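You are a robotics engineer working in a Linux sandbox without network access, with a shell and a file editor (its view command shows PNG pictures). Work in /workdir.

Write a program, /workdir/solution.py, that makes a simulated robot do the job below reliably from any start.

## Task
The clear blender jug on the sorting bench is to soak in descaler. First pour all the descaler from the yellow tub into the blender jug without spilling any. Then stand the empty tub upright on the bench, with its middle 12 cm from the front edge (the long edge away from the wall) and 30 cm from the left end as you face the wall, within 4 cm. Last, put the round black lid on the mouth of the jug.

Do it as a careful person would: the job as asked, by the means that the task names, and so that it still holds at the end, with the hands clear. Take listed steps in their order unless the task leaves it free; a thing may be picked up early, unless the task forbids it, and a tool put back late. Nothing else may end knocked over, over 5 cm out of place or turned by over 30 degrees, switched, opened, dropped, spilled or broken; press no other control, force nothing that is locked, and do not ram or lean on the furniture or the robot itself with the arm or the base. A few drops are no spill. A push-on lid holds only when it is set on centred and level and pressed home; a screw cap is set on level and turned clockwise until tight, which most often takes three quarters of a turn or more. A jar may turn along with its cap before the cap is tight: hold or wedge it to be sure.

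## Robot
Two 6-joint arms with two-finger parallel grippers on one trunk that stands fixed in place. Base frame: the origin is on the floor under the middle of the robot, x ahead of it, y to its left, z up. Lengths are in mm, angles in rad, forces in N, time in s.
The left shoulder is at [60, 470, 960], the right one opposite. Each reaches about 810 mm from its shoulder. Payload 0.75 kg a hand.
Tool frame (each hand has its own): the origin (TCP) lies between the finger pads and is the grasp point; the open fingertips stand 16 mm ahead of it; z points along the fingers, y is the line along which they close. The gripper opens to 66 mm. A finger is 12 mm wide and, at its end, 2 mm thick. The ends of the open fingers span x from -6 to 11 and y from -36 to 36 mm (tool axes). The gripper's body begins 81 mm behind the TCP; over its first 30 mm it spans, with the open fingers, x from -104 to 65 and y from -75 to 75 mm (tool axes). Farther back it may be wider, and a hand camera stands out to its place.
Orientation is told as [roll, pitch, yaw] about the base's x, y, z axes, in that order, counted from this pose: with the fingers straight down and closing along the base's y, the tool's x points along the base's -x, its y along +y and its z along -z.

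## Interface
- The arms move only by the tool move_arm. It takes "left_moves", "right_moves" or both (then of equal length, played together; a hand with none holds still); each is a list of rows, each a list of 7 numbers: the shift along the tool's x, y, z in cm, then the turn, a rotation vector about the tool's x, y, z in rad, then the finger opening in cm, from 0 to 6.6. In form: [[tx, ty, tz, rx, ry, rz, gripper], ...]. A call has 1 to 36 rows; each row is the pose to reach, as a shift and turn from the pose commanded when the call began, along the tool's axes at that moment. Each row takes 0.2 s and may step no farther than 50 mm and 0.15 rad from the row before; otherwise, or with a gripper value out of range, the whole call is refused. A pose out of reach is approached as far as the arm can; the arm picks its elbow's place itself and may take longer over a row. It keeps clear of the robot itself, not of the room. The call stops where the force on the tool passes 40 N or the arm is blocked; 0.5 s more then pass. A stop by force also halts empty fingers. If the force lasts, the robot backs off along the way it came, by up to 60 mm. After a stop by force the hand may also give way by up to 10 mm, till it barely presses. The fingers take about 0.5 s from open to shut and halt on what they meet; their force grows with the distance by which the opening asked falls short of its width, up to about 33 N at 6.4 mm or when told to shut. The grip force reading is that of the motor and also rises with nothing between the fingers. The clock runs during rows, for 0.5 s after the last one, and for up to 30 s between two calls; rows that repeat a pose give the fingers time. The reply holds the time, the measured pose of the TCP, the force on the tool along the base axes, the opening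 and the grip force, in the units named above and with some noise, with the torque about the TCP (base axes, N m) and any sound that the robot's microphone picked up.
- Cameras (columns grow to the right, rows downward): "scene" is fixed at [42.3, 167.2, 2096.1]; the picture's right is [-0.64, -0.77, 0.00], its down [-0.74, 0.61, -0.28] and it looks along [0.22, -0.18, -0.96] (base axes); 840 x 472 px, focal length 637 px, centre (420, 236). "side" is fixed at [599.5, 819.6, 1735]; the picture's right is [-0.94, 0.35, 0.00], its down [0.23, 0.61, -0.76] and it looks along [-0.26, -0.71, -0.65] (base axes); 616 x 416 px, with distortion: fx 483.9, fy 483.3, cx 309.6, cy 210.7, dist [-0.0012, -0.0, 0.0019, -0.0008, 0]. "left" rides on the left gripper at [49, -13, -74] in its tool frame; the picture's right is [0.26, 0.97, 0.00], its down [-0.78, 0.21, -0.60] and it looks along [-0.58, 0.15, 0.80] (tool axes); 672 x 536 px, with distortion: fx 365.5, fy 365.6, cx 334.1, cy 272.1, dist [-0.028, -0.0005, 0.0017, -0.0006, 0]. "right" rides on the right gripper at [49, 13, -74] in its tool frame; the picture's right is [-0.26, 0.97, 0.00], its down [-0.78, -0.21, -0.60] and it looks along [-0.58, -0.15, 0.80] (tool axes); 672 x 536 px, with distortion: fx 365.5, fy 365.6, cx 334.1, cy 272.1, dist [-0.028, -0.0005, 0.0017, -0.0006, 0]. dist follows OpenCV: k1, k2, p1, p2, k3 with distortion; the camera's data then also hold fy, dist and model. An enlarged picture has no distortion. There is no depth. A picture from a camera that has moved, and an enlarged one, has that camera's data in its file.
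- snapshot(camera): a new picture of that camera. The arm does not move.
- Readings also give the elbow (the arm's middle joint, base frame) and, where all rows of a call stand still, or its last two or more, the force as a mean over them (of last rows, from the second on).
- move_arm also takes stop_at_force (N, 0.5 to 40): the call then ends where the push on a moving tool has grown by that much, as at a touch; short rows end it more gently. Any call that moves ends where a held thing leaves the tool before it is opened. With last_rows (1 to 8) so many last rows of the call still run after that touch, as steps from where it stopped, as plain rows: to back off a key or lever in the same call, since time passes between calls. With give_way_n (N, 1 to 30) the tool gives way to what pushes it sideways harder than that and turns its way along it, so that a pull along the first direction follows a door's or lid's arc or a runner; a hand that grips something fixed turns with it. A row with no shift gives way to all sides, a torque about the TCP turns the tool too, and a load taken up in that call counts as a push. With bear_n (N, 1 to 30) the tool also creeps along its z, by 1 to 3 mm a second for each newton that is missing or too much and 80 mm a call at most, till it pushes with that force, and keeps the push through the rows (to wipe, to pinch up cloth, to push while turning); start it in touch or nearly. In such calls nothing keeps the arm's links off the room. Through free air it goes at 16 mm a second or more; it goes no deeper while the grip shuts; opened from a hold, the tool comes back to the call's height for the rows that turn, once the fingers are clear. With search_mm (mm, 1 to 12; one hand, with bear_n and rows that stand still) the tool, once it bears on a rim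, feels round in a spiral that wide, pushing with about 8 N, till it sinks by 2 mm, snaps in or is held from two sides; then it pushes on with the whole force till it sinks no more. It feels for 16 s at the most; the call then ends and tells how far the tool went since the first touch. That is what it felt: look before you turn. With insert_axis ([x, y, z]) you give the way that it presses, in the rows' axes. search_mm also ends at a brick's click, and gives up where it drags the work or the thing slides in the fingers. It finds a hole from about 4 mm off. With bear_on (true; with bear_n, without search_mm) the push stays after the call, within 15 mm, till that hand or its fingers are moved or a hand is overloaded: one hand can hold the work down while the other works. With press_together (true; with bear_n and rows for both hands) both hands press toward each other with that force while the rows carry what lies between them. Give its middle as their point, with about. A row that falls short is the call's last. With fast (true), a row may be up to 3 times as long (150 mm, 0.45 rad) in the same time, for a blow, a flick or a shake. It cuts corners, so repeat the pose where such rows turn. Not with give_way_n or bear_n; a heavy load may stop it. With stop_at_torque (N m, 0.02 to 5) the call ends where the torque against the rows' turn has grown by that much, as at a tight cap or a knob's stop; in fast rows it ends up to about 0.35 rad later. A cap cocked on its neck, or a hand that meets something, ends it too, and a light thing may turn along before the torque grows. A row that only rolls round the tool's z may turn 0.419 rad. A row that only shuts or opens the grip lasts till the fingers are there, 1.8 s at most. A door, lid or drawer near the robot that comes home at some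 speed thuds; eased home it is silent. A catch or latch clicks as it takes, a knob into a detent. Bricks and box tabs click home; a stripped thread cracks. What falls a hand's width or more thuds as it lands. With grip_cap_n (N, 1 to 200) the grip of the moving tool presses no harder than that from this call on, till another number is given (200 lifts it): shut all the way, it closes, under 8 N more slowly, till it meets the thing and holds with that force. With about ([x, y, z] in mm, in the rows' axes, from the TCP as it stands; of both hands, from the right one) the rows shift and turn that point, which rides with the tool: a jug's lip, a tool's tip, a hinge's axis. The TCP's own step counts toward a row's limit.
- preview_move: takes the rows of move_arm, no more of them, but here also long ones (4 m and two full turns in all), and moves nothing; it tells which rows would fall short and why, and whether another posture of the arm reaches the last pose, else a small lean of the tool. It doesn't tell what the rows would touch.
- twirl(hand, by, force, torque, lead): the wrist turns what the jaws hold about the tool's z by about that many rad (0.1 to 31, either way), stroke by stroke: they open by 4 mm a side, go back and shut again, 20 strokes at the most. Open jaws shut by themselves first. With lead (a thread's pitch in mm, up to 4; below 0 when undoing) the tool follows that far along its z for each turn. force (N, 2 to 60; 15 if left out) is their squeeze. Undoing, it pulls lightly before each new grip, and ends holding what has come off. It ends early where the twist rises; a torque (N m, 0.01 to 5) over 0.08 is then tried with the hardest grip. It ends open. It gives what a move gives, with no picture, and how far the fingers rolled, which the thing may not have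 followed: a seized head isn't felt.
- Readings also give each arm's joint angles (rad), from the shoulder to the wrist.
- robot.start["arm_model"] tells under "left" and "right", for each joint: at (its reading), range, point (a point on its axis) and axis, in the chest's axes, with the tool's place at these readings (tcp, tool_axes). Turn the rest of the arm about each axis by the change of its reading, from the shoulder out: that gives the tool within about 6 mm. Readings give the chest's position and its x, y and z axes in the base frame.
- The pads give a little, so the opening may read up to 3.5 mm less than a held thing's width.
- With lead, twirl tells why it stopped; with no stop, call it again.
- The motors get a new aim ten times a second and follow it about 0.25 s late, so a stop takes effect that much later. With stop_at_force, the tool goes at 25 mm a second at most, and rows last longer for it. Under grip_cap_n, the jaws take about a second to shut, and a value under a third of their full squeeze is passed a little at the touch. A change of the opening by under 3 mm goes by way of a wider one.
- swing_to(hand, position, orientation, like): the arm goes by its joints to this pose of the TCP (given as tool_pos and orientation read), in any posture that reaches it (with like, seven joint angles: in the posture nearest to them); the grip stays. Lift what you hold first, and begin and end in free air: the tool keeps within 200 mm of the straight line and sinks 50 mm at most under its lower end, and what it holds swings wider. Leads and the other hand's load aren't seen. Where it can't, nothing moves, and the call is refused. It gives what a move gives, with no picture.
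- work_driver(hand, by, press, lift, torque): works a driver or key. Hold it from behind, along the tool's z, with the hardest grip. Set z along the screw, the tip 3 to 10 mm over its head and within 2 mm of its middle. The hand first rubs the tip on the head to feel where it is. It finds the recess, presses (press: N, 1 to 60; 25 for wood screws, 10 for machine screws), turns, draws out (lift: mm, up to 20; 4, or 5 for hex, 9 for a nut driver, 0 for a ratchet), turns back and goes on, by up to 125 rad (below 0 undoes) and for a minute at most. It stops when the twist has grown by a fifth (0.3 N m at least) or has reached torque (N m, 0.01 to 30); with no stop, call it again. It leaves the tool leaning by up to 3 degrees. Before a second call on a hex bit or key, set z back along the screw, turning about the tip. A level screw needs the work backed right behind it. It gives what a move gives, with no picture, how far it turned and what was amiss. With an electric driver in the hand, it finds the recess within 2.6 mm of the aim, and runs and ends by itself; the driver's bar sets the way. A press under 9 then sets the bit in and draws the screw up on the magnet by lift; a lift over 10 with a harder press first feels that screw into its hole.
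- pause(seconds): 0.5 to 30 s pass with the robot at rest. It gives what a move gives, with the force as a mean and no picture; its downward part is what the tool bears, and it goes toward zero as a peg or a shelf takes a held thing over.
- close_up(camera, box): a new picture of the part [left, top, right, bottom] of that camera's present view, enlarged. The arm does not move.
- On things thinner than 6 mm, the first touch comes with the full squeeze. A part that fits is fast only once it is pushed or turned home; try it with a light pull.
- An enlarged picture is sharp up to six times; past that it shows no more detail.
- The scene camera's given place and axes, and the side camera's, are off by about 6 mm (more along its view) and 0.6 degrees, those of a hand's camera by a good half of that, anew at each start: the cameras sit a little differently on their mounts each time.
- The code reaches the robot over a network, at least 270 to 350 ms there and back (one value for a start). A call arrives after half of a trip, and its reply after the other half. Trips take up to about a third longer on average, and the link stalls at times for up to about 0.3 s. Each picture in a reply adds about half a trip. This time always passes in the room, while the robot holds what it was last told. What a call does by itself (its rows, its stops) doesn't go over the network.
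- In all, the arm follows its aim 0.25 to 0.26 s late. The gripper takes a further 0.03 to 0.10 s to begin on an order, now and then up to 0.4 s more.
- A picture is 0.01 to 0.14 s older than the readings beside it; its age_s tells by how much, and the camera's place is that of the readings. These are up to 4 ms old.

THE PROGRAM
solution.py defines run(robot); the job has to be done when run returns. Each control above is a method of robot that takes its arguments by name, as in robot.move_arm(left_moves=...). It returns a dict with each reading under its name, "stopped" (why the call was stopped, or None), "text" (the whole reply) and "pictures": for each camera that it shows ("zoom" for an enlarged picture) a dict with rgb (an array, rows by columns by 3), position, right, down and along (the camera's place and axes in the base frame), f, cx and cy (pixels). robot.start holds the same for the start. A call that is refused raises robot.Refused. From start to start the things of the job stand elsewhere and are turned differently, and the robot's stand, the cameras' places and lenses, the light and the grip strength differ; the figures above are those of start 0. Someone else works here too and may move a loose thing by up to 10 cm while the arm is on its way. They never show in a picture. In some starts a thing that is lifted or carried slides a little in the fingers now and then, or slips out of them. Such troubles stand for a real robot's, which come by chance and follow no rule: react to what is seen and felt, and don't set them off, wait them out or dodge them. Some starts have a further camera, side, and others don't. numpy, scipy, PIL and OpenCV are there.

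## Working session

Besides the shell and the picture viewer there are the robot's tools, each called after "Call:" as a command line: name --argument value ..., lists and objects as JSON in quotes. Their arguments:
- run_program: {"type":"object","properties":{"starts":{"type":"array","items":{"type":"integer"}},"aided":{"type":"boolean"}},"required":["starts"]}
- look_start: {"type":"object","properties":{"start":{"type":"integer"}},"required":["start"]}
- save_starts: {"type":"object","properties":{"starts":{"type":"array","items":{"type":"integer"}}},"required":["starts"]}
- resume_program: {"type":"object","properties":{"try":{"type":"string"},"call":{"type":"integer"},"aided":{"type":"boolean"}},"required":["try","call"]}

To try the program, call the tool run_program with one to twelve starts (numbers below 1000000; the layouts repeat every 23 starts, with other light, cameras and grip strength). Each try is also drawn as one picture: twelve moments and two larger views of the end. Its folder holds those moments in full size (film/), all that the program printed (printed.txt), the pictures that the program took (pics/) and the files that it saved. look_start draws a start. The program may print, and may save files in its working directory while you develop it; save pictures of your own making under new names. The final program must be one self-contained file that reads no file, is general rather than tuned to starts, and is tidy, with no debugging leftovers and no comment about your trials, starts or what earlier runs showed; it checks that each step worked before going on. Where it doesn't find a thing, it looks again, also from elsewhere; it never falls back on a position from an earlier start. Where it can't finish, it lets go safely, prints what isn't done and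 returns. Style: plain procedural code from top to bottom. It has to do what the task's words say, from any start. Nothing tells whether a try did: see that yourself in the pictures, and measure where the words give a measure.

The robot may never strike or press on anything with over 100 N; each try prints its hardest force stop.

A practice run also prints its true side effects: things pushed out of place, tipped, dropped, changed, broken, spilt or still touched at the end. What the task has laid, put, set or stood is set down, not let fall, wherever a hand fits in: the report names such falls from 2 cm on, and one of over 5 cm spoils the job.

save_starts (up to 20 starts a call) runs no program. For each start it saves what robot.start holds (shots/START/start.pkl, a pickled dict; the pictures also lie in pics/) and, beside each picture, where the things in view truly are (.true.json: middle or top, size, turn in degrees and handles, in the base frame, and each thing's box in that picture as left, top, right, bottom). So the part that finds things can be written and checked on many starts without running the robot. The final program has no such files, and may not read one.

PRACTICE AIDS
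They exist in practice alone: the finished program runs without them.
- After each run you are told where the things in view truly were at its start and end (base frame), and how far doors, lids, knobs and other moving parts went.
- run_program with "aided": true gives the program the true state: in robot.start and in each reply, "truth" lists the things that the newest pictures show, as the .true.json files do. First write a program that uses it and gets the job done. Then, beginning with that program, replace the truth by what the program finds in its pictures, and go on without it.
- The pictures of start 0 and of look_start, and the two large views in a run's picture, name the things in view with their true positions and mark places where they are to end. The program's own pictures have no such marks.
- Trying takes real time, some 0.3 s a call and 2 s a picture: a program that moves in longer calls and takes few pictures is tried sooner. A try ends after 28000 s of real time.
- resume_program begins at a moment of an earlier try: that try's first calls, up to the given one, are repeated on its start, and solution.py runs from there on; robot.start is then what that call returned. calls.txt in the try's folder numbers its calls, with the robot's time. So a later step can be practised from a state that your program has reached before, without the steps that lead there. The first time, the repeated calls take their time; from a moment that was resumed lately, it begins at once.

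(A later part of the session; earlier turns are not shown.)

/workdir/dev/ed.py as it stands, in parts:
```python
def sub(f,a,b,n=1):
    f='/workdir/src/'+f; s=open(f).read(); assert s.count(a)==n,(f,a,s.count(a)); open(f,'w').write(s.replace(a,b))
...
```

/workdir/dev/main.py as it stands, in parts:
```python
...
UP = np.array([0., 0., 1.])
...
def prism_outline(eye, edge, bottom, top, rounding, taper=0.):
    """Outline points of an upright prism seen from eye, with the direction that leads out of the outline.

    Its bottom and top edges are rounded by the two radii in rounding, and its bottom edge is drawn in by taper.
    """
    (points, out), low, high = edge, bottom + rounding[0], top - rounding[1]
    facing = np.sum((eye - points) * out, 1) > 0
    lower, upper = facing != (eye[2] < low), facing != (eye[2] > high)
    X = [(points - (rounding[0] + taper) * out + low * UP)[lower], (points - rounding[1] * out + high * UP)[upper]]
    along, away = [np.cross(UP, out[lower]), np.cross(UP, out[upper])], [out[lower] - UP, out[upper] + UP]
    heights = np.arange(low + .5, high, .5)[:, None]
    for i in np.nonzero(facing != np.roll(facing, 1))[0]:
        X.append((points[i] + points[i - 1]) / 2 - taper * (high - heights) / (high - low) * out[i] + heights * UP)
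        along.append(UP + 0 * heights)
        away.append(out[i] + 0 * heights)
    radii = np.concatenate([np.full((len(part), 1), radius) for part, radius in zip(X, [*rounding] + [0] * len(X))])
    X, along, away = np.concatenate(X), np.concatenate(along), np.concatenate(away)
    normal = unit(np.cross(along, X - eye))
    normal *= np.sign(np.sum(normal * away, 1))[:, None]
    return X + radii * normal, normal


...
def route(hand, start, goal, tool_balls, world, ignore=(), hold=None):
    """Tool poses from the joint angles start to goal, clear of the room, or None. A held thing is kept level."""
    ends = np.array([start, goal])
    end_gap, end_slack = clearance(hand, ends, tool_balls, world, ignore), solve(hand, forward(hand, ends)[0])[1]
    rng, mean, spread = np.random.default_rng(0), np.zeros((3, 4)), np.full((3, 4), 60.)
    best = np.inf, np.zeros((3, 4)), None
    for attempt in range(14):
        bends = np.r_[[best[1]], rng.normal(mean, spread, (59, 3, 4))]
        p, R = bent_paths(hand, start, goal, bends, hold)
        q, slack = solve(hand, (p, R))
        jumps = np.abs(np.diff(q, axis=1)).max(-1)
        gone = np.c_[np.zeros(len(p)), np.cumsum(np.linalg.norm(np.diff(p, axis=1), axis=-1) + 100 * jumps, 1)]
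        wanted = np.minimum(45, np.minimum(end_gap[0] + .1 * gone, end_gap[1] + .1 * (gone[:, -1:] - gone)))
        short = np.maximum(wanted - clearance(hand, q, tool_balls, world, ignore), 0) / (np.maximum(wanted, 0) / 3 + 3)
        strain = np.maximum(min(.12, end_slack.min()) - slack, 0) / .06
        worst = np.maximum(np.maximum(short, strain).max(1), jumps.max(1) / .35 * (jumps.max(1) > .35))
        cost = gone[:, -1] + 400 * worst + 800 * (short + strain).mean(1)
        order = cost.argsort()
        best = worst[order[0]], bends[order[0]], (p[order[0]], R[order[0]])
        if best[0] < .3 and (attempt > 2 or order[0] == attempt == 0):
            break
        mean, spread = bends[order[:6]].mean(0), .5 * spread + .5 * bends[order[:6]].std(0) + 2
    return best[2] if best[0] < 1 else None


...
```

```bash
cd /workdir/dev; python3 - <<'E'
from ed import *
sub('b_see.py','''    lower, upper = facing != (eye[2] < low), facing != (eye[2] > high)
    X = [(points - (rounding[0] + taper) * out + low * UP)[lower], (points - rounding[1] * out + high * UP)[upper]]
    along, away = [np.cross(UP, out[lower]), np.cross(UP, out[upper])], [out[lower] - UP, out[upper] + UP]
''','''    below, above = facing != (eye[2] < low), facing != (eye[2] > high)
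    X = [(points - (rounding[0] + taper) * out + low * UP)[below], (points - rounding[1] * out + high * UP)[above]]
    along, away = [np.cross(UP, out[below]), np.cross(UP, out[above])], [out[below] - UP, out[above] + UP]
''')
sub('c_plan.py','for attempt in range(14):','for batch in range(14):')
sub('c_plan.py','(attempt > 2 or order[0] == attempt == 0)','(batch > 2 or order[0] == batch == 0)')
E
cd ..; python3 dev/build.py; cp dev/main.py solution.py
```

```text
cone_outline unused {'eye'}
```

Call:
run_program --starts '[100,101,102,103,104,105,106,107,108,109,110,111]'

```text
start 100: the program ran to its end; ended at 431 s after 160 calls; force stops 0; side effects: none; picture: runs/043_start100/film.png
truly, at the start (base frame, mm): flat cell tub middle [324.0, -166.0, 900.0], turned 118.0 degrees; blender jug middle [371.0, 39.0, 963.0], turned -20.0 degrees; sorting bench top [480.0, -220.0, 860.0], turned -90.0 degrees; blender lid middle [618.0, -50.0, 879.0], turned -94.0 degrees; scrap scale tare button middle [287.0, -450.0, 924.0], slid to -0.0 (shut 0.0, open 2.0); scrap scale middle [391.0, -390.0, 990.0], turned -90.0 degrees; breaker board till switch middle [646.0, -355.0, 1235.0], turned to 44.0 degrees (shut 0.0, open 44.0); breaker board test switch middle [646.0, -305.0, 1235.0], turned to 44.0 degrees (shut 0.0, open 44.0); breaker board motors switch middle [646.0, -255.0, 1235.0], turned to 44.0 degrees (shut 0.0, open 44.0); workshop light wall switch middle [714.0, -550.0, 1245.0], turned to 44.0 degrees (shut 0.0, open 44.0); breaker board video switch middle [646.0, -205.0, 1235.0], turned to 44.0 degrees (shut 0.0, open 44.0)
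truly, at the end (base frame, mm): flat cell tub middle [360.0, -157.0, 900.0], turned 131.0 degrees; blender jug middle [371.0, 39.0, 963.0], turned -20.0 degrees; sorting bench top [480.0, -220.0, 860.0], turned -90.0 degrees; blender lid middle [347.0, 47.0, 1072.0], turned -97.0 degrees; scrap scale tare button middle [287.0, -450.0, 924.0], slid to -0.0 (shut 0.0, open 2.0); scrap scale middle [391.0, -390.0, 990.0], turned -90.0 degrees; breaker board till switch middle [646.0, -355.0, 1235.0], turned to 44.0 degrees (shut 0.0, open 44.0); breaker board test switch middle [646.0, -305.0, 1235.0], turned to 44.0 degrees (shut 0.0, open 44.0); breaker board motors switch middle [646.0, -255.0, 1235.0], turned to 44.0 degrees (shut 0.0, open 44.0); workshop light wall switch middle [714.0, -550.0, 1245.0], turned to 44.0 degrees (shut 0.0, open 44.0); breaker board video switch middle [646.0, -205.0, 1235.0], turned to 44.0 degrees (shut 0.0, open 44.0)
truly, parts that move: scrap scale tare button slides from 0 (shut) to 2 (open) mm: -0 at the start, -0 to -0 on the way, -0 at the end; breaker board till switch turns from 0 (shut) to 44 (open) degrees: 44 at the start, 44 to 44 on the way, 44 at the end; breaker board test switch turns from 0 (shut) to 44 (open) degrees: 44 at the start, 44 to 44 on the way, 44 at the end; breaker board motors switch turns from 0 (shut) to 44 (open) degrees: 44 at the start, 44 to 44 on the way, 44 at the end; workshop light wall switch turns from 0 (shut) to 44 (open) degrees: 44 at the start, 44 to 44 on the way, 44 at the end; breaker board video switch turns from 0 (shut) to 44 (open) degrees: 44 at the start, 44 to 44 on the way, 44 at the end; breaker board desk switch turns from 0 (shut) to 44 (open) degrees: 44 at the start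, 44 to 44 on the way, 44 at the end; breaker board main switch turns from 0 (shut) to 44 (open) degrees: 44 at the start, 44 to 44 on the way, 44 at the end

start 101: the program ran to its end; ended at 345 s after 158 calls; force stops 0; side effects: none; picture: runs/043_start101/film.png
truly, at the start (base frame, mm): flat cell tub middle [403.0, -172.0, 900.0], turned 27.0 degrees; blender jug middle [383.0, 55.0, 963.0], turned 21.0 degrees; sorting bench top [480.0, -220.0, 860.0], turned -90.0 degrees; blender lid middle [627.0, -177.0, 879.0], turned -177.0 degrees; scrap scale tare button middle [272.0, -450.0, 924.0], slid to -0.0 (shut 0.0, open 2.0); scrap scale middle [376.0, -390.0, 990.0], turned -90.0 degrees; breaker board till switch middle [646.0, -355.0, 1235.0], turned to 44.0 degrees (shut 0.0, open 44.0); breaker board test switch middle [646.0, -305.0, 1235.0], turned to 44.0 degrees (shut 0.0, open 44.0); breaker board motors switch middle [646.0, -255.0, 1235.0], turned to 44.0 degrees (shut 0.0, open 44.0); workshop light wall switch middle [714.0, -550.0, 1245.0], turned to 44.0 degrees (shut 0.0, open 44.0); breaker board video switch middle [646.0, -205.0, 1235.0], turned to 44.0 degrees (shut 0.0, open 44.0)
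truly, at the end (base frame, mm): flat cell tub middle [373.0, -166.0, 900.0], turned 30.0 degrees; blender jug middle [383.0, 55.0, 963.0], turned 21.0 degrees; sorting bench top [480.0, -220.0, 860.0], turned -90.0 degrees; blender lid middle [358.0, 48.0, 1072.0], turned -119.0 degrees; scrap scale tare button middle [272.0, -450.0, 924.0], slid to -0.0 (shut 0.0, open 2.0); scrap scale middle [376.0, -390.0, 990.0], turned -90.0 degrees; breaker board till switch middle [646.0, -355.0, 1235.0], turned to 44.0 degrees (shut 0.0, open 44.0); breaker board test switch middle [646.0, -305.0, 1235.0], turned to 44.0 degrees (shut 0.0, open 44.0); breaker board motors switch middle [646.0, -255.0, 1235.0], turned to 44.0 degrees (shut 0.0, open 44.0); workshop light wall switch middle [714.0, -550.0, 1245.0], turned to 44.0 degrees (shut 0.0, open 44.0); breaker board video switch middle [646.0, -205.0, 1235.0], turned to 44.0 degrees (shut 0.0, open 44.0)
truly, parts that move: scrap scale tare button slides from 0 (shut) to 2 (open) mm: -0 at the start, -0 to -0 on the way, -0 at the end; breaker board till switch turns from 0 (shut) to 44 (open) degrees: 44 at the start, 44 to 44 on the way, 44 at the end; breaker board test switch turns from 0 (shut) to 44 (open) degrees: 44 at the start, 44 to 44 on the way, 44 at the end; breaker board motors switch turns from 0 (shut) to 44 (open) degrees: 44 at the start, 44 to 44 on the way, 44 at the end; workshop light wall switch turns from 0 (shut) to 44 (open) degrees: 44 at the start, 44 to 44 on the way, 44 at the end; breaker board video switch turns from 0 (shut) to 44 (open) degrees: 44 at the start, 44 to 44 on the way, 44 at the end; breaker board main switch turns from 0 (shut) to 44 (open) degrees: 44 at the start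, 44 to 44 on the way, 44 at the end; breaker board desk switch turns from 0 (shut) to 44 (open) degrees: 44 at the start, 44 to 44 on the way, 44 at the end

start 102: the program ran to its end; ended at 351 s after 153 calls; force stops 0; side effects: none; picture: runs/043_start102/film.png
truly, at the start (base frame, mm): flat cell tub middle [441.0, -111.0, 900.0], turned 178.0 degrees; blender jug middle [356.0, 86.0, 963.0], turned 14.0 degrees; sorting bench top [480.0, -220.0, 860.0], turned -90.0 degrees; blender lid middle [656.0, -115.0, 879.0], turned -178.0 degrees; scrap scale tare button middle [307.0, -450.0, 924.0], slid to -0.0 (shut 0.0, open 2.0); scrap scale middle [411.0, -390.0, 990.0], turned -90.0 degrees; breaker board till switch middle [646.0, -355.0, 1235.0], turned to 44.0 degrees (shut 0.0, open 44.0); breaker board test switch middle [646.0, -305.0, 1235.0], turned to 44.0 degrees (shut 0.0, open 44.0); breaker board motors switch middle [646.0, -255.0, 1235.0], turned to 44.0 degrees (shut 0.0, open 44.0); breaker board video switch middle [646.0, -205.0, 1235.0], turned to 44.0 degrees (shut 0.0, open 44.0)
truly, at the end (base frame, mm): flat cell tub middle [368.0, -157.0, 900.0], turned 112.0 degrees; blender jug middle [356.0, 86.0, 963.0], turned 14.0 degrees; sorting bench top [480.0, -220.0, 860.0], turned -90.0 degrees; blender lid middle [332.0, 80.0, 1072.0], turned -150.0 degrees; scrap scale tare button middle [307.0, -450.0, 924.0], slid to -0.0 (shut 0.0, open 2.0); scrap scale middle [411.0, -390.0, 990.0], turned -90.0 degrees; breaker board till switch middle [646.0, -355.0, 1235.0], turned to 44.0 degrees (shut 0.0, open 44.0); breaker board test switch middle [646.0, -305.0, 1235.0], turned to 44.0 degrees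 (shut 0.0, open 44.0); breaker board motors switch middle [646.0, -255.0, 1235.0], turned to 44.0 degrees (shut 0.0, open 44.0); breaker board video switch middle [646.0, -205.0, 1235.0], turned to 44.0 degrees (shut 0.0, open 44.0)
truly, parts that move: scrap scale tare button slides from 0 (shut) to 2 (open) mm: -0 at the start, -0 to -0 on the way, -0 at the end; breaker board till switch turns from 0 (shut) to 44 (open) degrees: 44 at the start, 44 to 44 on the way, 44 at the end; breaker board test switch turns from 0 (shut) to 44 (open) degrees: 44 at the start, 44 to 44 on the way, 44 at the end; breaker board motors switch turns from 0 (shut) to 44 (open) degrees: 44 at the start, 44 to 44 on the way, 44 at the end; breaker board video switch turns from 0 (shut) to 44 (open) degrees: 44 at the start, 44 to 44 on the way, 44 at the end; breaker board desk switch turns from 0 (shut) to 44 (open) degrees: 44 at the start, 44 to 44 on the way, 44 at the end; breaker board main switch turns from 0 (shut) to 44 (open) degrees: 44 at the start, 44 to 44 on the way, 44 at the end

start 103: the program ran to its end; ended at 446 s after 157 calls; force stops 0; side effects: none; picture: runs/043_start103/film.png
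truly, at the start (base frame, mm): flat cell tub middle [297.0, -122.0, 900.0], turned 14.0 degrees; blender jug middle [286.0, 87.0, 963.0], turned 96.0 degrees; sorting bench top [480.0, -170.0, 860.0], turned -90.0 degrees; blender lid middle [612.0, -122.0, 879.0], turned -75.0 degrees; scrap scale tare button middle [266.0, -400.0, 924.0], slid to -0.0 (shut 0.0, open 2.0); scrap scale middle [370.0, -340.0, 990.0], turned -90.0 degrees; breaker board till switch middle [646.0, -305.0, 1235.0], turned to 44.0 degrees (shut 0.0, open 44.0); breaker board test switch middle [646.0, -255.0, 1235.0], turned to 44.0 degrees (shut 0.0, open 44.0); workshop light wall switch middle [714.0, -500.0, 1245.0], turned to 44.0 degrees (shut 0.0, open 44.0); breaker board motors switch middle [646.0, -205.0, 1235.0], turned to 44.0 degrees (shut 0.0, open 44.0)
truly, at the end (base frame, mm): flat cell tub middle [345.0, -94.0, 900.0], turned 51.0 degrees; blender jug middle [286.0, 87.0, 963.0], turned 96.0 degrees; sorting bench top [480.0, -170.0, 860.0], turned -90.0 degrees; blender lid middle [287.0, 61.0, 1072.0], turned -34.0 degrees; scrap scale tare button middle [266.0, -400.0, 924.0], slid to -0.0 (shut 0.0, open 2.0); scrap scale middle [370.0, -340.0, 990.0], turned -90.0 degrees; breaker board till switch middle [646.0, -305.0, 1235.0], turned to 44.0 degrees (shut 0.0, open 44.0); breaker board test switch middle [646.0, -255.0, 1235.0], turned to 44.0 degrees (shut 0.0, open 44.0); workshop light wall switch middle [714.0, -500.0, 1245.0], turned to 44.0 degrees (shut 0.0, open 44.0); breaker board motors switch middle [646.0, -205.0, 1235.0], turned to 44.0 degrees (shut 0.0, open 44.0)
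truly, parts that move: scrap scale tare button slides from 0 (shut) to 2 (open) mm: -0 at the start, -0 to -0 on the way, -0 at the end; breaker board till switch turns from 0 (shut) to 44 (open) degrees: 44 at the start, 44 to 44 on the way, 44 at the end; breaker board test switch turns from 0 (shut) to 44 (open) degrees: 44 at the start, 44 to 44 on the way, 44 at the end; workshop light wall switch turns from 0 (shut) to 44 (open) degrees: 44 at the start, 44 to 44 on the way, 44 at the end; breaker board motors switch turns from 0 (shut) to 44 (open) degrees: 44 at the start, 44 to 44 on the way, 44 at the end; breaker board video switch turns from 0 (shut) to 44 (open) degrees: 44 at the start, 44 to 44 on the way, 44 at the end; breaker board desk switch turns from 0 (shut) to 44 (open) degrees: 44 at the start, 44 to 44 on the way, 44 at the end; breaker board main switch turns from 0 (shut) to 44 (open) degrees: 44 at the start, 44 to 44 on the way, 44 at the end

start 104: the program ran to its end; ended at 333 s after 154 calls; force stops 0; side effects: none; picture: runs/043_start104/film.png
truly, at the start (base frame, mm): flat cell tub middle [330.0, -149.0, 900.0], turned 31.0 degrees; blender jug middle [308.0, 68.0, 963.0], turned 172.0 degrees; sorting bench top [480.0, -220.0, 860.0], turned -90.0 degrees; blender lid middle [638.0, -97.0, 879.0], turned 166.0 degrees; scrap scale tare button middle [283.0, -450.0, 924.0], slid to -0.0 (shut 0.0, open 2.0); scrap scale middle [387.0, -390.0, 990.0], turned -90.0 degrees; breaker board till switch middle [646.0, -355.0, 1235.0], turned to 44.0 degrees (shut 0.0, open 44.0); breaker board test switch middle [646.0, -305.0, 1235.0], turned to 44.0 degrees (shut 0.0, open 44.0); breaker board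 motors switch middle [646.0, -255.0, 1235.0], turned to 44.0 degrees (shut 0.0, open 44.0); workshop light wall switch middle [714.0, -550.0, 1245.0], turned to 44.0 degrees (shut 0.0, open 44.0); breaker board video switch middle [646.0, -205.0, 1235.0], turned to 44.0 degrees (shut 0.0, open 44.0)
truly, at the end (base frame, mm): flat cell tub middle [348.0, -149.0, 900.0], turned 30.0 degrees; blender jug middle [308.0, 68.0, 963.0], turned 172.0 degrees; sorting bench top [480.0, -220.0, 860.0], turned -90.0 degrees; blender lid middle [337.0, 64.0, 1072.0], turned -162.0 degrees; scrap scale tare button middle [283.0, -450.0, 924.0], slid to -0.0 (shut 0.0, open 2.0); scrap scale middle [387.0, -390.0, 990.0], turned -90.0 degrees; breaker board till switch middle [646.0, -355.0, 1235.0], turned to 44.0 degrees (shut 0.0, open 44.0); breaker board test switch middle [646.0, -305.0, 1235.0], turned to 44.0 degrees (shut 0.0, open 44.0); breaker board motors switch middle [646.0, -255.0, 1235.0], turned to 44.0 degrees (shut 0.0, open 44.0); workshop light wall switch middle [714.0, -550.0, 1245.0], turned to 44.0 degrees (shut 0.0, open 44.0); breaker board video switch middle [646.0, -205.0, 1235.0], turned to 44.0 degrees (shut 0.0, open 44.0)
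truly, parts that move: scrap scale tare button slides from 0 (shut) to 2 (open) mm: -0 at the start, -0 to -0 on the way, -0 at the end; breaker board till switch turns from 0 (shut) to 44 (open) degrees: 44 at the start, 44 to 44 on the way, 44 at the end; breaker board test switch turns from 0 (shut) to 44 (open) degrees: 44 at the start, 44 to 44 on the way, 44 at the end; breaker board motors switch turns from 0 (shut) to 44 (open) degrees: 44 at the start, 44 to 44 on the way, 44 at the end; workshop light wall switch turns from 0 (shut) to 44 (open) degrees: 44 at the start, 44 to 44 on the way, 44 at the end; breaker board video switch turns from 0 (shut) to 44 (open) degrees: 44 at the start, 44 to 44 on the way, 44 at the end; breaker board main switch turns from 0 (shut) to 44 (open) degrees: 44 at the start, 44 to 44 on the way, 44 at the end; breaker board desk switch turns from 0 (shut) to 44 (open) degrees: 44 at the start, 44 to 44 on the way, 44 at the end

start 105: the program ran to its end; ended at 356 s after 154 calls; force stops 0; side effects: none; picture: runs/043_start105/film.png
truly, at the start (base frame, mm): flat cell tub middle [427.0, -180.0, 900.0], turned -16.0 degrees; blender jug middle [403.0, 39.0, 963.0], turned -17.0 degrees; sorting bench top [480.0, -220.0, 860.0], turned -90.0 degrees; blender lid middle [638.0, -71.0, 879.0], turned 105.0 degrees; scrap scale tare button middle [331.0, -483.0, 924.0], slid to -0.0 (shut 0.0, open 2.0); scrap scale middle [435.0, -423.0, 990.0], turned -90.0 degrees; breaker board till switch middle [646.0, -355.0, 1235.0], turned to 44.0 degrees (shut 0.0, open 44.0); breaker board test switch middle [646.0, -305.0, 1235.0], turned to 44.0 degrees (shut 0.0, open 44.0); breaker board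 motors switch middle [646.0, -255.0, 1235.0], turned to 44.0 degrees (shut 0.0, open 44.0); workshop light wall switch middle [714.0, -550.0, 1245.0], turned to 44.0 degrees (shut 0.0, open 44.0); breaker board video switch middle [646.0, -205.0, 1235.0], turned to 44.0 degrees (shut 0.0, open 44.0)
truly, at the end (base frame, mm): flat cell tub middle [331.0, -147.0, 900.0], turned -59.0 degrees; blender jug middle [403.0, 39.0, 963.0], turned -17.0 degrees; sorting bench top [480.0, -220.0, 860.0], turned -90.0 degrees; blender lid middle [377.0, 48.0, 1072.0], turned 152.0 degrees; scrap scale tare button middle [331.0, -483.0, 924.0], slid to -0.0 (shut 0.0, open 2.0); scrap scale middle [435.0, -423.0, 990.0], turned -90.0 degrees; breaker board till switch middle [646.0, -355.0, 1235.0], turned to 44.0 degrees (shut 0.0, open 44.0); breaker board test switch middle [646.0, -305.0, 1235.0], turned to 44.0 degrees (shut 0.0, open 44.0); breaker board motors switch middle [646.0, -255.0, 1235.0], turned to 44.0 degrees (shut 0.0, open 44.0); workshop light wall switch middle [714.0, -550.0, 1245.0], turned to 44.0 degrees (shut 0.0, open 44.0); breaker board video switch middle [646.0, -205.0, 1235.0], turned to 44.0 degrees (shut 0.0, open 44.0)
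truly, parts that move: scrap scale tare button slides from 0 (shut) to 2 (open) mm: -0 at the start, -0 to -0 on the way, -0 at the end; breaker board till switch turns from 0 (shut) to 44 (open) degrees: 44 at the start, 44 to 44 on the way, 44 at the end; breaker board test switch turns from 0 (shut) to 44 (open) degrees: 44 at the start, 44 to 44 on the way, 44 at the end; breaker board motors switch turns from 0 (shut) to 44 (open) degrees: 44 at the start, 44 to 44 on the way, 44 at the end; workshop light wall switch turns from 0 (shut) to 44 (open) degrees: 44 at the start, 44 to 44 on the way, 44 at the end; breaker board video switch turns from 0 (shut) to 44 (open) degrees: 44 at the start, 44 to 44 on the way, 44 at the end; breaker board desk switch turns from 0 (shut) to 44 (open) degrees: 44 at the start, 44 to 44 on the way, 44 at the end; breaker board main switch turns from 0 (shut) to 44 (open) degrees: 44 at the start, 44 to 44 on the way, 44 at the end

start 106: the program ran to its end; ended at 335 s after 92 calls; force stops 1, the hardest at 40 N; side effects: spilled 44 ml or g; spilled 44 ml, and the words allow no drop; cell bin is still touched; cell bin was dropped, not set down; something was spilt; picture: runs/043_start106/film.png
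truly, at the start (base frame, mm): flat cell tub middle [368.0, -44.0, 900.0], turned 138.0 degrees; blender jug middle [315.0, 134.0, 963.0], turned -173.0 degrees; sorting bench top [480.0, -120.0, 860.0], turned -90.0 degrees; blender lid middle [582.0, 83.0, 879.0], turned 18.0 degrees; scrap scale tare button middle [269.0, -350.0, 924.0], slid to -0.0 (shut 0.0, open 2.0); scrap scale middle [373.0, -290.0, 990.0], turned -90.0 degrees; breaker board till switch middle [646.0, -255.0, 1235.0], turned to 44.0 degrees (shut 0.0, open 44.0); breaker board test switch middle [646.0, -205.0, 1235.0], turned to 44.0 degrees (shut 0.0, open 44.0)
truly, at the end (base frame, mm): flat cell tub middle [61.0, -8.0, 873.0], turned 78.0 degrees; blender jug middle [314.0, 132.0, 963.0], turned 177.0 degrees; sorting bench top [480.0, -120.0, 860.0], turned -90.0 degrees; blender lid middle [582.0, 83.0, 879.0], turned 18.0 degrees; scrap scale tare button middle [269.0, -350.0, 924.0], slid to -0.0 (shut 0.0, open 2.0); scrap scale middle [373.0, -290.0, 990.0], turned -90.0 degrees; breaker board till switch middle [646.0, -255.0, 1235.0], turned to 44.0 degrees (shut 0.0, open 44.0); breaker board test switch middle [646.0, -205.0, 1235.0], turned to 44.0 degrees (shut 0.0, open 44.0)
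truly, parts that move: scrap scale tare button slides from 0 (shut) to 2 (open) mm: -0 at the start, -0 to -0 on the way, -0 at the end; breaker board till switch turns from 0 (shut) to 44 (open) degrees: 44 at the start, 44 to 44 on the way, 44 at the end; breaker board test switch turns from 0 (shut) to 44 (open) degrees: 44 at the start, 44 to 44 on the way, 44 at the end; breaker board main switch turns from 0 (shut) to 44 (open) degrees: 44 at the start, 44 to 44 on the way, 44 at the end; breaker board desk switch turns from 0 (shut) to 44 (open) degrees: 44 at the start, 44 to 44 on the way, 44 at the end; breaker board video switch turns from 0 (shut) to 44 (open) degrees: 44 at the start, 44 to 44 on the way, 44 at the end; breaker board motors switch turns from 0 (shut) to 44 (open) degrees: 44 at the start, 44 to 44 on the way, 44 at the end
Trouble: the left arm stopped: stopped in row 3 (left hand): the force on the tool passed its limit at 40 N (the readings are from after the stop); the commanded pose is now the measured one.
Trouble: the left arm stopped: stopped in row 21 (left hand): the held thing left the tool; the commanded pose is now the measured one.
Trouble: the cameras do not show the tub.
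Trouble: the cameras do not show the tub.
Trouble: the cameras do not show the tub.
Trouble: the cameras do not show the tub.
Trouble: the cameras do not show the tub.
Trouble: the cameras do not show the tub.
Not done: pour the descaler into the jug.
Not done: stand the tub on its spot.
Not done: put the lid on the jug.
Not done: leave the tub on its spot.

start 107: the program ran to its end; ended at 358 s after 150 calls; force stops 0; side effects: none; picture: runs/043_start107/film.png
truly, at the start (base frame, mm): flat cell tub middle [310.0, -113.0, 900.0], turned -20.0 degrees; blender jug middle [394.0, 111.0, 963.0], turned 53.0 degrees; sorting bench top [480.0, -170.0, 860.0], turned -90.0 degrees; blender lid middle [657.0, -60.0, 879.0], turned 143.0 degrees; scrap scale tare button middle [291.0, -400.0, 924.0], slid to -0.0 (shut 0.0, open 2.0); scrap scale middle [395.0, -340.0, 990.0], turned -90.0 degrees; breaker board till switch middle [646.0, -305.0, 1235.0], turned to 44.0 degrees (shut 0.0, open 44.0); breaker board test switch middle [646.0, -255.0, 1235.0], turned to 44.0 degrees (shut 0.0, open 44.0); workshop light wall switch middle [714.0, -500.0, 1245.0], turned to 44.0 degrees (shut 0.0, open 44.0); breaker board motors switch middle [646.0, -205.0, 1235.0], turned to 44.0 degrees (shut 0.0, open 44.0)
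truly, at the end (base frame, mm): flat cell tub middle [335.0, -114.0, 900.0], turned -20.0 degrees; blender jug middle [394.0, 111.0, 963.0], turned 53.0 degrees; sorting bench top [480.0, -170.0, 860.0], turned -90.0 degrees; blender lid middle [377.0, 92.0, 1072.0], turned -172.0 degrees; scrap scale tare button middle [291.0, -400.0, 924.0], slid to -0.0 (shut 0.0, open 2.0); scrap scale middle [395.0, -340.0, 990.0], turned -90.0 degrees; breaker board till switch middle [646.0, -305.0, 1235.0], turned to 44.0 degrees (shut 0.0, open 44.0); breaker board test switch middle [646.0, -255.0, 1235.0], turned to 44.0 degrees (shut 0.0, open 44.0); workshop light wall switch middle [714.0, -500.0, 1245.0], turned to 44.0 degrees (shut 0.0, open 44.0); breaker board motors switch middle [646.0, -205.0, 1235.0], turned to 44.0 degrees (shut 0.0, open 44.0)
truly, parts that move: scrap scale tare button slides from 0 (shut) to 2 (open) mm: -0 at the start, -0 to -0 on the way, -0 at the end; breaker board till switch turns from 0 (shut) to 44 (open) degrees: 44 at the start, 44 to 44 on the way, 44 at the end; breaker board test switch turns from 0 (shut) to 44 (open) degrees: 44 at the start, 44 to 44 on the way, 44 at the end; workshop light wall switch turns from 0 (shut) to 44 (open) degrees: 44 at the start, 44 to 44 on the way, 44 at the end; breaker board motors switch turns from 0 (shut) to 44 (open) degrees: 44 at the start, 44 to 44 on the way, 44 at the end; breaker board main switch turns from 0 (shut) to 44 (open) degrees: 44 at the start, 44 to 44 on the way, 44 at the end; breaker board desk switch turns from 0 (shut) to 44 (open) degrees: 44 at the start, 44 to 44 on the way, 44 at the end; breaker board video switch turns from 0 (shut) to 44 (open) degrees: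 44 at the start, 44 to 44 on the way, 44 at the end

start 108: the program ran to its end; ended at 445 s after 196 calls; force stops 0; side effects: none; picture: runs/043_start108/film.png
truly, at the start (base frame, mm): flat cell tub middle [484.0, -148.0, 900.0], turned 12.0 degrees; blender jug middle [472.0, 37.0, 963.0], turned -96.0 degrees; sorting bench top [480.0, -220.0, 860.0], turned -90.0 degrees; blender lid middle [657.0, -60.0, 879.0], turned 0.0 degrees; scrap scale tare button middle [358.0, -450.0, 924.0], slid to -0.0 (shut 0.0, open 2.0); scrap scale middle [462.0, -390.0, 990.0], turned -90.0 degrees; breaker board test switch middle [646.0, -305.0, 1235.0], turned to 44.0 degrees (shut 0.0, open 44.0); breaker board motors switch middle [646.0, -255.0, 1235.0], turned to 44.0 degrees (shut 0.0, open 44.0); breaker board video switch middle [646.0, -205.0, 1235.0], turned to 44.0 degrees (shut 0.0, open 44.0)
truly, at the end (base frame, mm): flat cell tub middle [355.0, -136.0, 900.0], turned 70.0 degrees; blender jug middle [472.0, 37.0, 963.0], turned -96.0 degrees; sorting bench top [480.0, -220.0, 860.0], turned -90.0 degrees; blender lid middle [474.0, 61.0, 1072.0], turned 1.0 degrees; scrap scale tare button middle [358.0, -450.0, 924.0], slid to -0.0 (shut 0.0, open 2.0); scrap scale middle [462.0, -390.0, 990.0], turned -90.0 degrees; breaker board test switch middle [646.0, -305.0, 1235.0], turned to 44.0 degrees (shut 0.0, open 44.0); breaker board motors switch middle [646.0, -255.0, 1235.0], turned to 44.0 degrees (shut 0.0, open 44.0); workshop light wall switch middle [714.0, -550.0, 1245.0], turned to 44.0 degrees (shut 0.0, open 44.0); breaker board video switch middle [646.0, -205.0, 1235.0], turned to 44.0 degrees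 (shut 0.0, open 44.0)
truly, parts that move: scrap scale tare button slides from 0 (shut) to 2 (open) mm: -0 at the start, -0 to -0 on the way, -0 at the end; breaker board test switch turns from 0 (shut) to 44 (open) degrees: 44 at the start, 44 to 44 on the way, 44 at the end; breaker board motors switch turns from 0 (shut) to 44 (open) degrees: 44 at the start, 44 to 44 on the way, 44 at the end; breaker board video switch turns from 0 (shut) to 44 (open) degrees: 44 at the start, 44 to 44 on the way, 44 at the end; breaker board desk switch turns from 0 (shut) to 44 (open) degrees: 44 at the start, 44 to 44 on the way, 44 at the end; breaker board main switch turns from 0 (shut) to 44 (open) degrees: 44 at the start, 44 to 44 on the way, 44 at the end; workshop light wall switch turns from 0 (shut) to 44 (open) degrees: 44 at the start, 44 to 44 on the way, 44 at the end

start 109: the program ran to its end; ended at 489 s after 195 calls; force stops 0; side effects: none; picture: runs/043_start109/film.png
truly, at the start (base frame, mm): flat cell tub middle [450.0, -135.0, 900.0], turned -102.0 degrees; blender jug middle [394.0, 74.0, 963.0], turned -17.0 degrees; sorting bench top [480.0, -220.0, 860.0], turned -90.0 degrees; blender lid middle [648.0, -81.0, 879.0], turned 178.0 degrees; scrap scale tare button middle [276.0, -450.0, 924.0], slid to -0.0 (shut 0.0, open 2.0); scrap scale middle [380.0, -390.0, 990.0], turned -90.0 degrees; breaker board till switch middle [646.0, -355.0, 1235.0], turned to 44.0 degrees (shut 0.0, open 44.0); breaker board test switch middle [646.0, -305.0, 1235.0], turned to 44.0 degrees (shut 0.0, open 44.0); breaker board motors switch middle [646.0, -255.0, 1235.0], turned to 44.0 degrees (shut 0.0, open 44.0); workshop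 light wall switch middle [714.0, -550.0, 1245.0], turned to 44.0 degrees (shut 0.0, open 44.0); breaker board video switch middle [646.0, -205.0, 1235.0], turned to 44.0 degrees (shut 0.0, open 44.0)
truly, at the end (base frame, mm): flat cell tub middle [353.0, -155.0, 900.0], turned -60.0 degrees; blender jug middle [394.0, 74.0, 963.0], turned -17.0 degrees; sorting bench top [480.0, -220.0, 860.0], turned -90.0 degrees; blender lid middle [370.0, 81.0, 1072.0], turned -142.0 degrees; scrap scale tare button middle [276.0, -450.0, 924.0], slid to -0.0 (shut 0.0, open 2.0); scrap scale middle [380.0, -390.0, 990.0], turned -90.0 degrees; breaker board till switch middle [646.0, -355.0, 1235.0], turned to 44.0 degrees (shut 0.0, open 44.0); breaker board test switch middle [646.0, -305.0, 1235.0], turned to 44.0 degrees (shut 0.0, open 44.0); breaker board motors switch middle [646.0, -255.0, 1235.0], turned to 44.0 degrees (shut 0.0, open 44.0); workshop light wall switch middle [714.0, -550.0, 1245.0], turned to 44.0 degrees (shut 0.0, open 44.0); breaker board video switch middle [646.0, -205.0, 1235.0], turned to 44.0 degrees (shut 0.0, open 44.0)
truly, parts that move: scrap scale tare button slides from 0 (shut) to 2 (open) mm: -0 at the start, -0 to -0 on the way, -0 at the end; breaker board till switch turns from 0 (shut) to 44 (open) degrees: 44 at the start, 44 to 44 on the way, 44 at the end; breaker board test switch turns from 0 (shut) to 44 (open) degrees: 44 at the start, 44 to 44 on the way, 44 at the end; breaker board motors switch turns from 0 (shut) to 44 (open) degrees: 44 at the start, 44 to 44 on the way, 44 at the end; workshop light wall switch turns from 0 (shut) to 44 (open) degrees: 44 at the start, 44 to 44 on the way, 44 at the end; breaker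 board video switch turns from 0 (shut) to 44 (open) degrees: 44 at the start, 44 to 44 on the way, 44 at the end; breaker board desk switch turns from 0 (shut) to 44 (open) degrees: 44 at the start, 44 to 44 on the way, 44 at the end; breaker board main switch turns from 0 (shut) to 44 (open) degrees: 44 at the start, 44 to 44 on the way, 44 at the end

start 110: the program ran to its end; ended at 560 s after 234 calls; force stops 0; side effects: none; picture: runs/043_start110/film.png
truly, at the start (base frame, mm): flat cell tub middle [404.0, -35.0, 900.0], turned 179.0 degrees; blender jug middle [400.0, 143.0, 963.0], turned 165.0 degrees; sorting bench top [480.0, -120.0, 860.0], turned -90.0 degrees; blender lid middle [630.0, 4.0, 879.0], turned 128.0 degrees; scrap scale tare button middle [300.0, -350.0, 924.0], slid to -0.0 (shut 0.0, open 2.0); scrap scale middle [404.0, -290.0, 990.0], turned -90.0 degrees; breaker board till switch middle [646.0, -255.0, 1235.0], turned to 44.0 degrees (shut 0.0, open 44.0); breaker board test switch middle [646.0, -205.0, 1235.0], turned to 44.0 degrees (shut 0.0, open 44.0)
truly, at the end (base frame, mm): flat cell tub middle [359.0, -47.0, 900.0], turned -141.0 degrees; blender jug middle [400.0, 143.0, 963.0], turned 165.0 degrees; sorting bench top [480.0, -120.0, 860.0], turned -90.0 degrees; blender lid middle [422.0, 136.0, 1072.0], turned 169.0 degrees; scrap scale tare button middle [300.0, -350.0, 924.0], slid to -0.0 (shut 0.0, open 2.0); scrap scale middle [404.0, -290.0, 990.0], turned -90.0 degrees; breaker board till switch middle [646.0, -255.0, 1235.0], turned to 44.0 degrees (shut 0.0, open 44.0); workshop light wall switch middle [714.0, -450.0, 1245.0], turned to 44.0 degrees (shut 0.0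, open 44.0); breaker board test switch middle [646.0, -205.0, 1235.0], turned to 44.0 degrees (shut 0.0, open 44.0)
truly, parts that move: scrap scale tare button slides from 0 (shut) to 2 (open) mm: -0 at the start, -0 to -0 on the way, -0 at the end; breaker board till switch turns from 0 (shut) to 44 (open) degrees: 44 at the start, 44 to 44 on the way, 44 at the end; breaker board test switch turns from 0 (shut) to 44 (open) degrees: 44 at the start, 44 to 44 on the way, 44 at the end; breaker board motors switch turns from 0 (shut) to 44 (open) degrees: 44 at the start, 44 to 44 on the way, 44 at the end; breaker board video switch turns from 0 (shut) to 44 (open) degrees: 44 at the start, 44 to 44 on the way, 44 at the end; breaker board desk switch turns from 0 (shut) to 44 (open) degrees: 44 at the start, 44 to 44 on the way, 44 at the end; breaker board main switch turns from 0 (shut) to 44 (open) degrees: 44 at the start, 44 to 44 on the way, 44 at the end; workshop light wall switch turns from 0 (shut) to 44 (open) degrees: 44 at the start, 44 to 44 on the way, 44 at the end

start 111: the program ran to its end; ended at 386 s after 165 calls; force stops 0; side effects: none; picture: runs/043_start111/film.png
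truly, at the start (base frame, mm): flat cell tub middle [409.0, -177.0, 900.0], turned 27.0 degrees; blender jug middle [411.0, 22.0, 963.0], turned 35.0 degrees; sorting bench top [530.0, -270.0, 860.0], turned -90.0 degrees; blender lid middle [659.0, -133.0, 879.0], turned -92.0 degrees; scrap scale tare button middle [334.0, -500.0, 924.0], slid to -0.0 (shut 0.0, open 2.0); scrap scale middle [438.0, -440.0, 990.0], turned -90.0 degrees; breaker board till switch middle [696.0, -405.0, 1235.0], turned to 44.0 degrees (shut 0.0, open 44.0); breaker board test switch middle [696.0, -355.0, 1235.0], turned to 44.0 degrees (shut 0.0, open 44.0); breaker board motors switch middle [696.0, -305.0, 1235.0], turned to 44.0 degrees (shut 0.0, open 44.0)
truly, at the end (base frame, mm): flat cell tub middle [415.0, -191.0, 900.0], turned 13.0 degrees; blender jug middle [411.0, 22.0, 963.0], turned 34.0 degrees; sorting bench top [530.0, -270.0, 860.0], turned -90.0 degrees; blender lid middle [393.0, 8.0, 1072.0], turned -114.0 degrees; scrap scale tare button middle [334.0, -500.0, 924.0], slid to -0.0 (shut 0.0, open 2.0); scrap scale middle [438.0, -440.0, 990.0], turned -90.0 degrees; breaker board till switch middle [696.0, -405.0, 1235.0], turned to 44.0 degrees (shut 0.0, open 44.0); breaker board test switch middle [696.0, -355.0, 1235.0], turned to 44.0 degrees (shut 0.0, open 44.0); breaker board motors switch middle [696.0, -305.0, 1235.0], turned to 44.0 degrees (shut 0.0, open 44.0)
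truly, parts that move: scrap scale tare button slides from 0 (shut) to 2 (open) mm: -0 at the start, -0 to -0 on the way, -0 at the end; breaker board till switch turns from 0 (shut) to 44 (open) degrees: 44 at the start, 44 to 44 on the way, 44 at the end; breaker board test switch turns from 0 (shut) to 44 (open) degrees: 44 at the start, 44 to 44 on the way, 44 at the end; breaker board motors switch turns from 0 (shut) to 44 (open) degrees: 44 at the start, 44 to 44 on the way, 44 at the end; breaker board video switch turns from 0 (shut) to 44 (open) degrees: 44 at the start, 44 to 44 on the way, 44 at the end; breaker board desk switch turns from 0 (shut) to 44 (open) degrees: 44 at the start, 44 to 44 on the way, 44 at the end; breaker board main switch turns from 0 (shut) to 44 (open) degrees: 44 at the start, 44 to 44 on the way, 44 at the end
```

View /workdir/runs/043_start106/film.png

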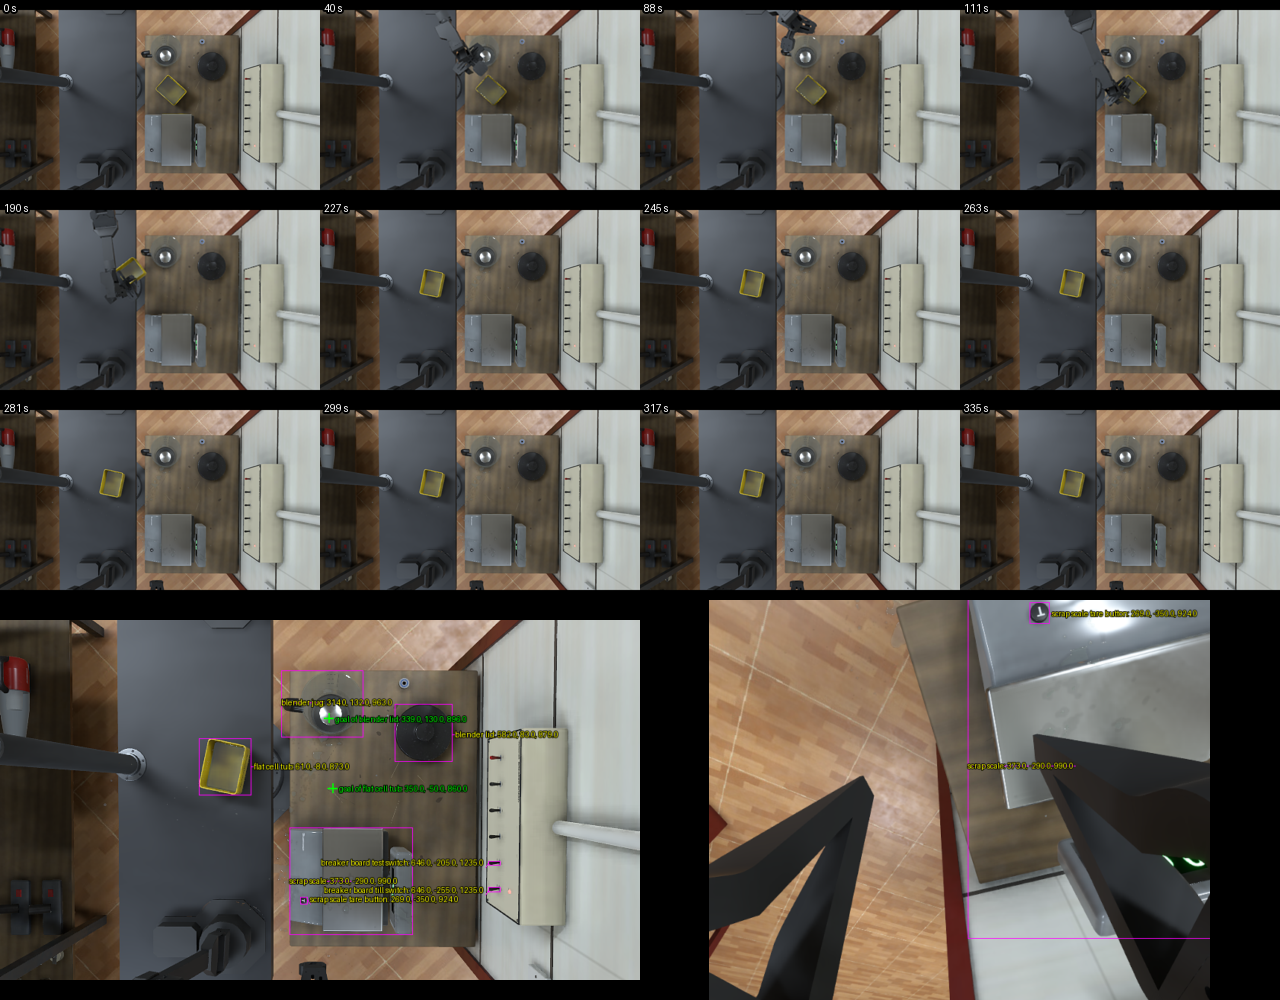

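```bash
cd /workdir; ls runs | grep '^04' | tr '\n' ' '; head -70 runs/043_start106/calls.txt | tr '\n' ';'; ls runs/043_start106/pics/*.png | xargs -n1 basename | tr '\n' ' '; cat runs/043_*/printed.txt | sort | uniq -c | cut -c1-150
```

```text
043_start100 043_start101 043_start102 043_start103 043_start104 043_start105 043_start106 043_start107 043_start108 043_start109 043_start110 043_start111 1 1.3 s snapshot;2 1.9 s close_up;3 8.4 s close_up;4 9.6 s close_up;5 40.4 s move_arm;6 42.2 s move_arm;7 52.1 s move_arm;8 53.5 s move_arm;9 53.9 s snapshot;10 54.4 s close_up;11 55.4 s close_up;12 56.9 s close_up;13 88.2 s move_arm;14 94.8 s move_arm;15 96.3 s move_arm;16 96.5 s close_up;17 97.3 s snapshot;18 105.3 s move_arm;19 106.7 s move_arm;20 108.3 s move_arm;21 108.6 s snapshot;22 110.9 s move_arm;23 112.3 s move_arm;24 112.7 s snapshot;25 114.4 s move_arm;26 114.7 s snapshot;27 116.4 s move_arm;28 118.0 s move_arm;29 119.8 s move_arm;30 120.1 s snapshot;31 122.5 s move_arm;32 122.8 s snapshot;33 124.0 s close_up;34 152.6 s move_arm;35 190.0 s move_arm;36 197.5 s move_arm;37 204.9 s move_arm;38 209.9 s move_arm;39 211.7 s move_arm;40 213.1 s move_arm;41 214.6 s move_arm;42 217.6 s move_arm;43 225.1 s move_arm;44 226.5 s move_arm;45 226.9 s snapshot;46 227.5 s snapshot;47 231.7 s move_arm;48 232.0 s snapshot;49 236.2 s move_arm;50 240.2 s move_arm;51 240.5 s snapshot;52 244.6 s move_arm;53 245.0 s snapshot;54 245.5 s snapshot;55 249.8 s move_arm;56 250.1 s snapshot;57 254.2 s move_arm;58 258.4 s move_arm;59 258.7 s snapshot;60 262.9 s move_arm;61 263.2 s snapshot;62 263.7 s snapshot;63 267.9 s move_arm;64 268.2 s snapshot;65 272.4 s move_arm;66 276.4 s move_arm;67 276.8 s snapshot;68 280.9 s move_arm;69 281.3 s snapshot;70 281.8 s snapshot;000_left.png 000_right.png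 000_scene.png 000_side.png 001_scene.png 002_zoom.png 003_zoom.png 005_zoom.png 012_scene.png 013_zoom.png 014_zoom.png 015_zoom.png 021_zoom.png 022_left.png 027_left.png 031_left.png 033_left.png 038_left.png 040_left.png 041_zoom.png 057_scene.png 058_scene.png 060_left.png 064_right.png 066_scene.png 067_scene.png 069_left.png 072_right.png 075_scene.png 076_scene.png 078_left.png 081_right.png 084_scene.png 085_scene.png 087_left.png 090_right.png 093_scene.png 094_scene.png 096_left.png 099_right.png 102_scene.png 103_scene.png 105_left.png 108_right.png       1 Not done: leave the tub on its spot.
      1 Not done: pour the descaler into the jug.
      1 Not done: put the lid on the jug.
      1 Not done: stand the tub on its spot.
      6 Trouble: the cameras do not show the tub.
      1 Trouble: the left arm stopped: stopped in row 21 (left hand): the held thing left the tool; the commanded pose is now the measured one.
      1 Trouble: the left arm stopped: stopped in row 3 (left hand): the force on the tool passed its limit at 40 N (the readings are from after the s
```

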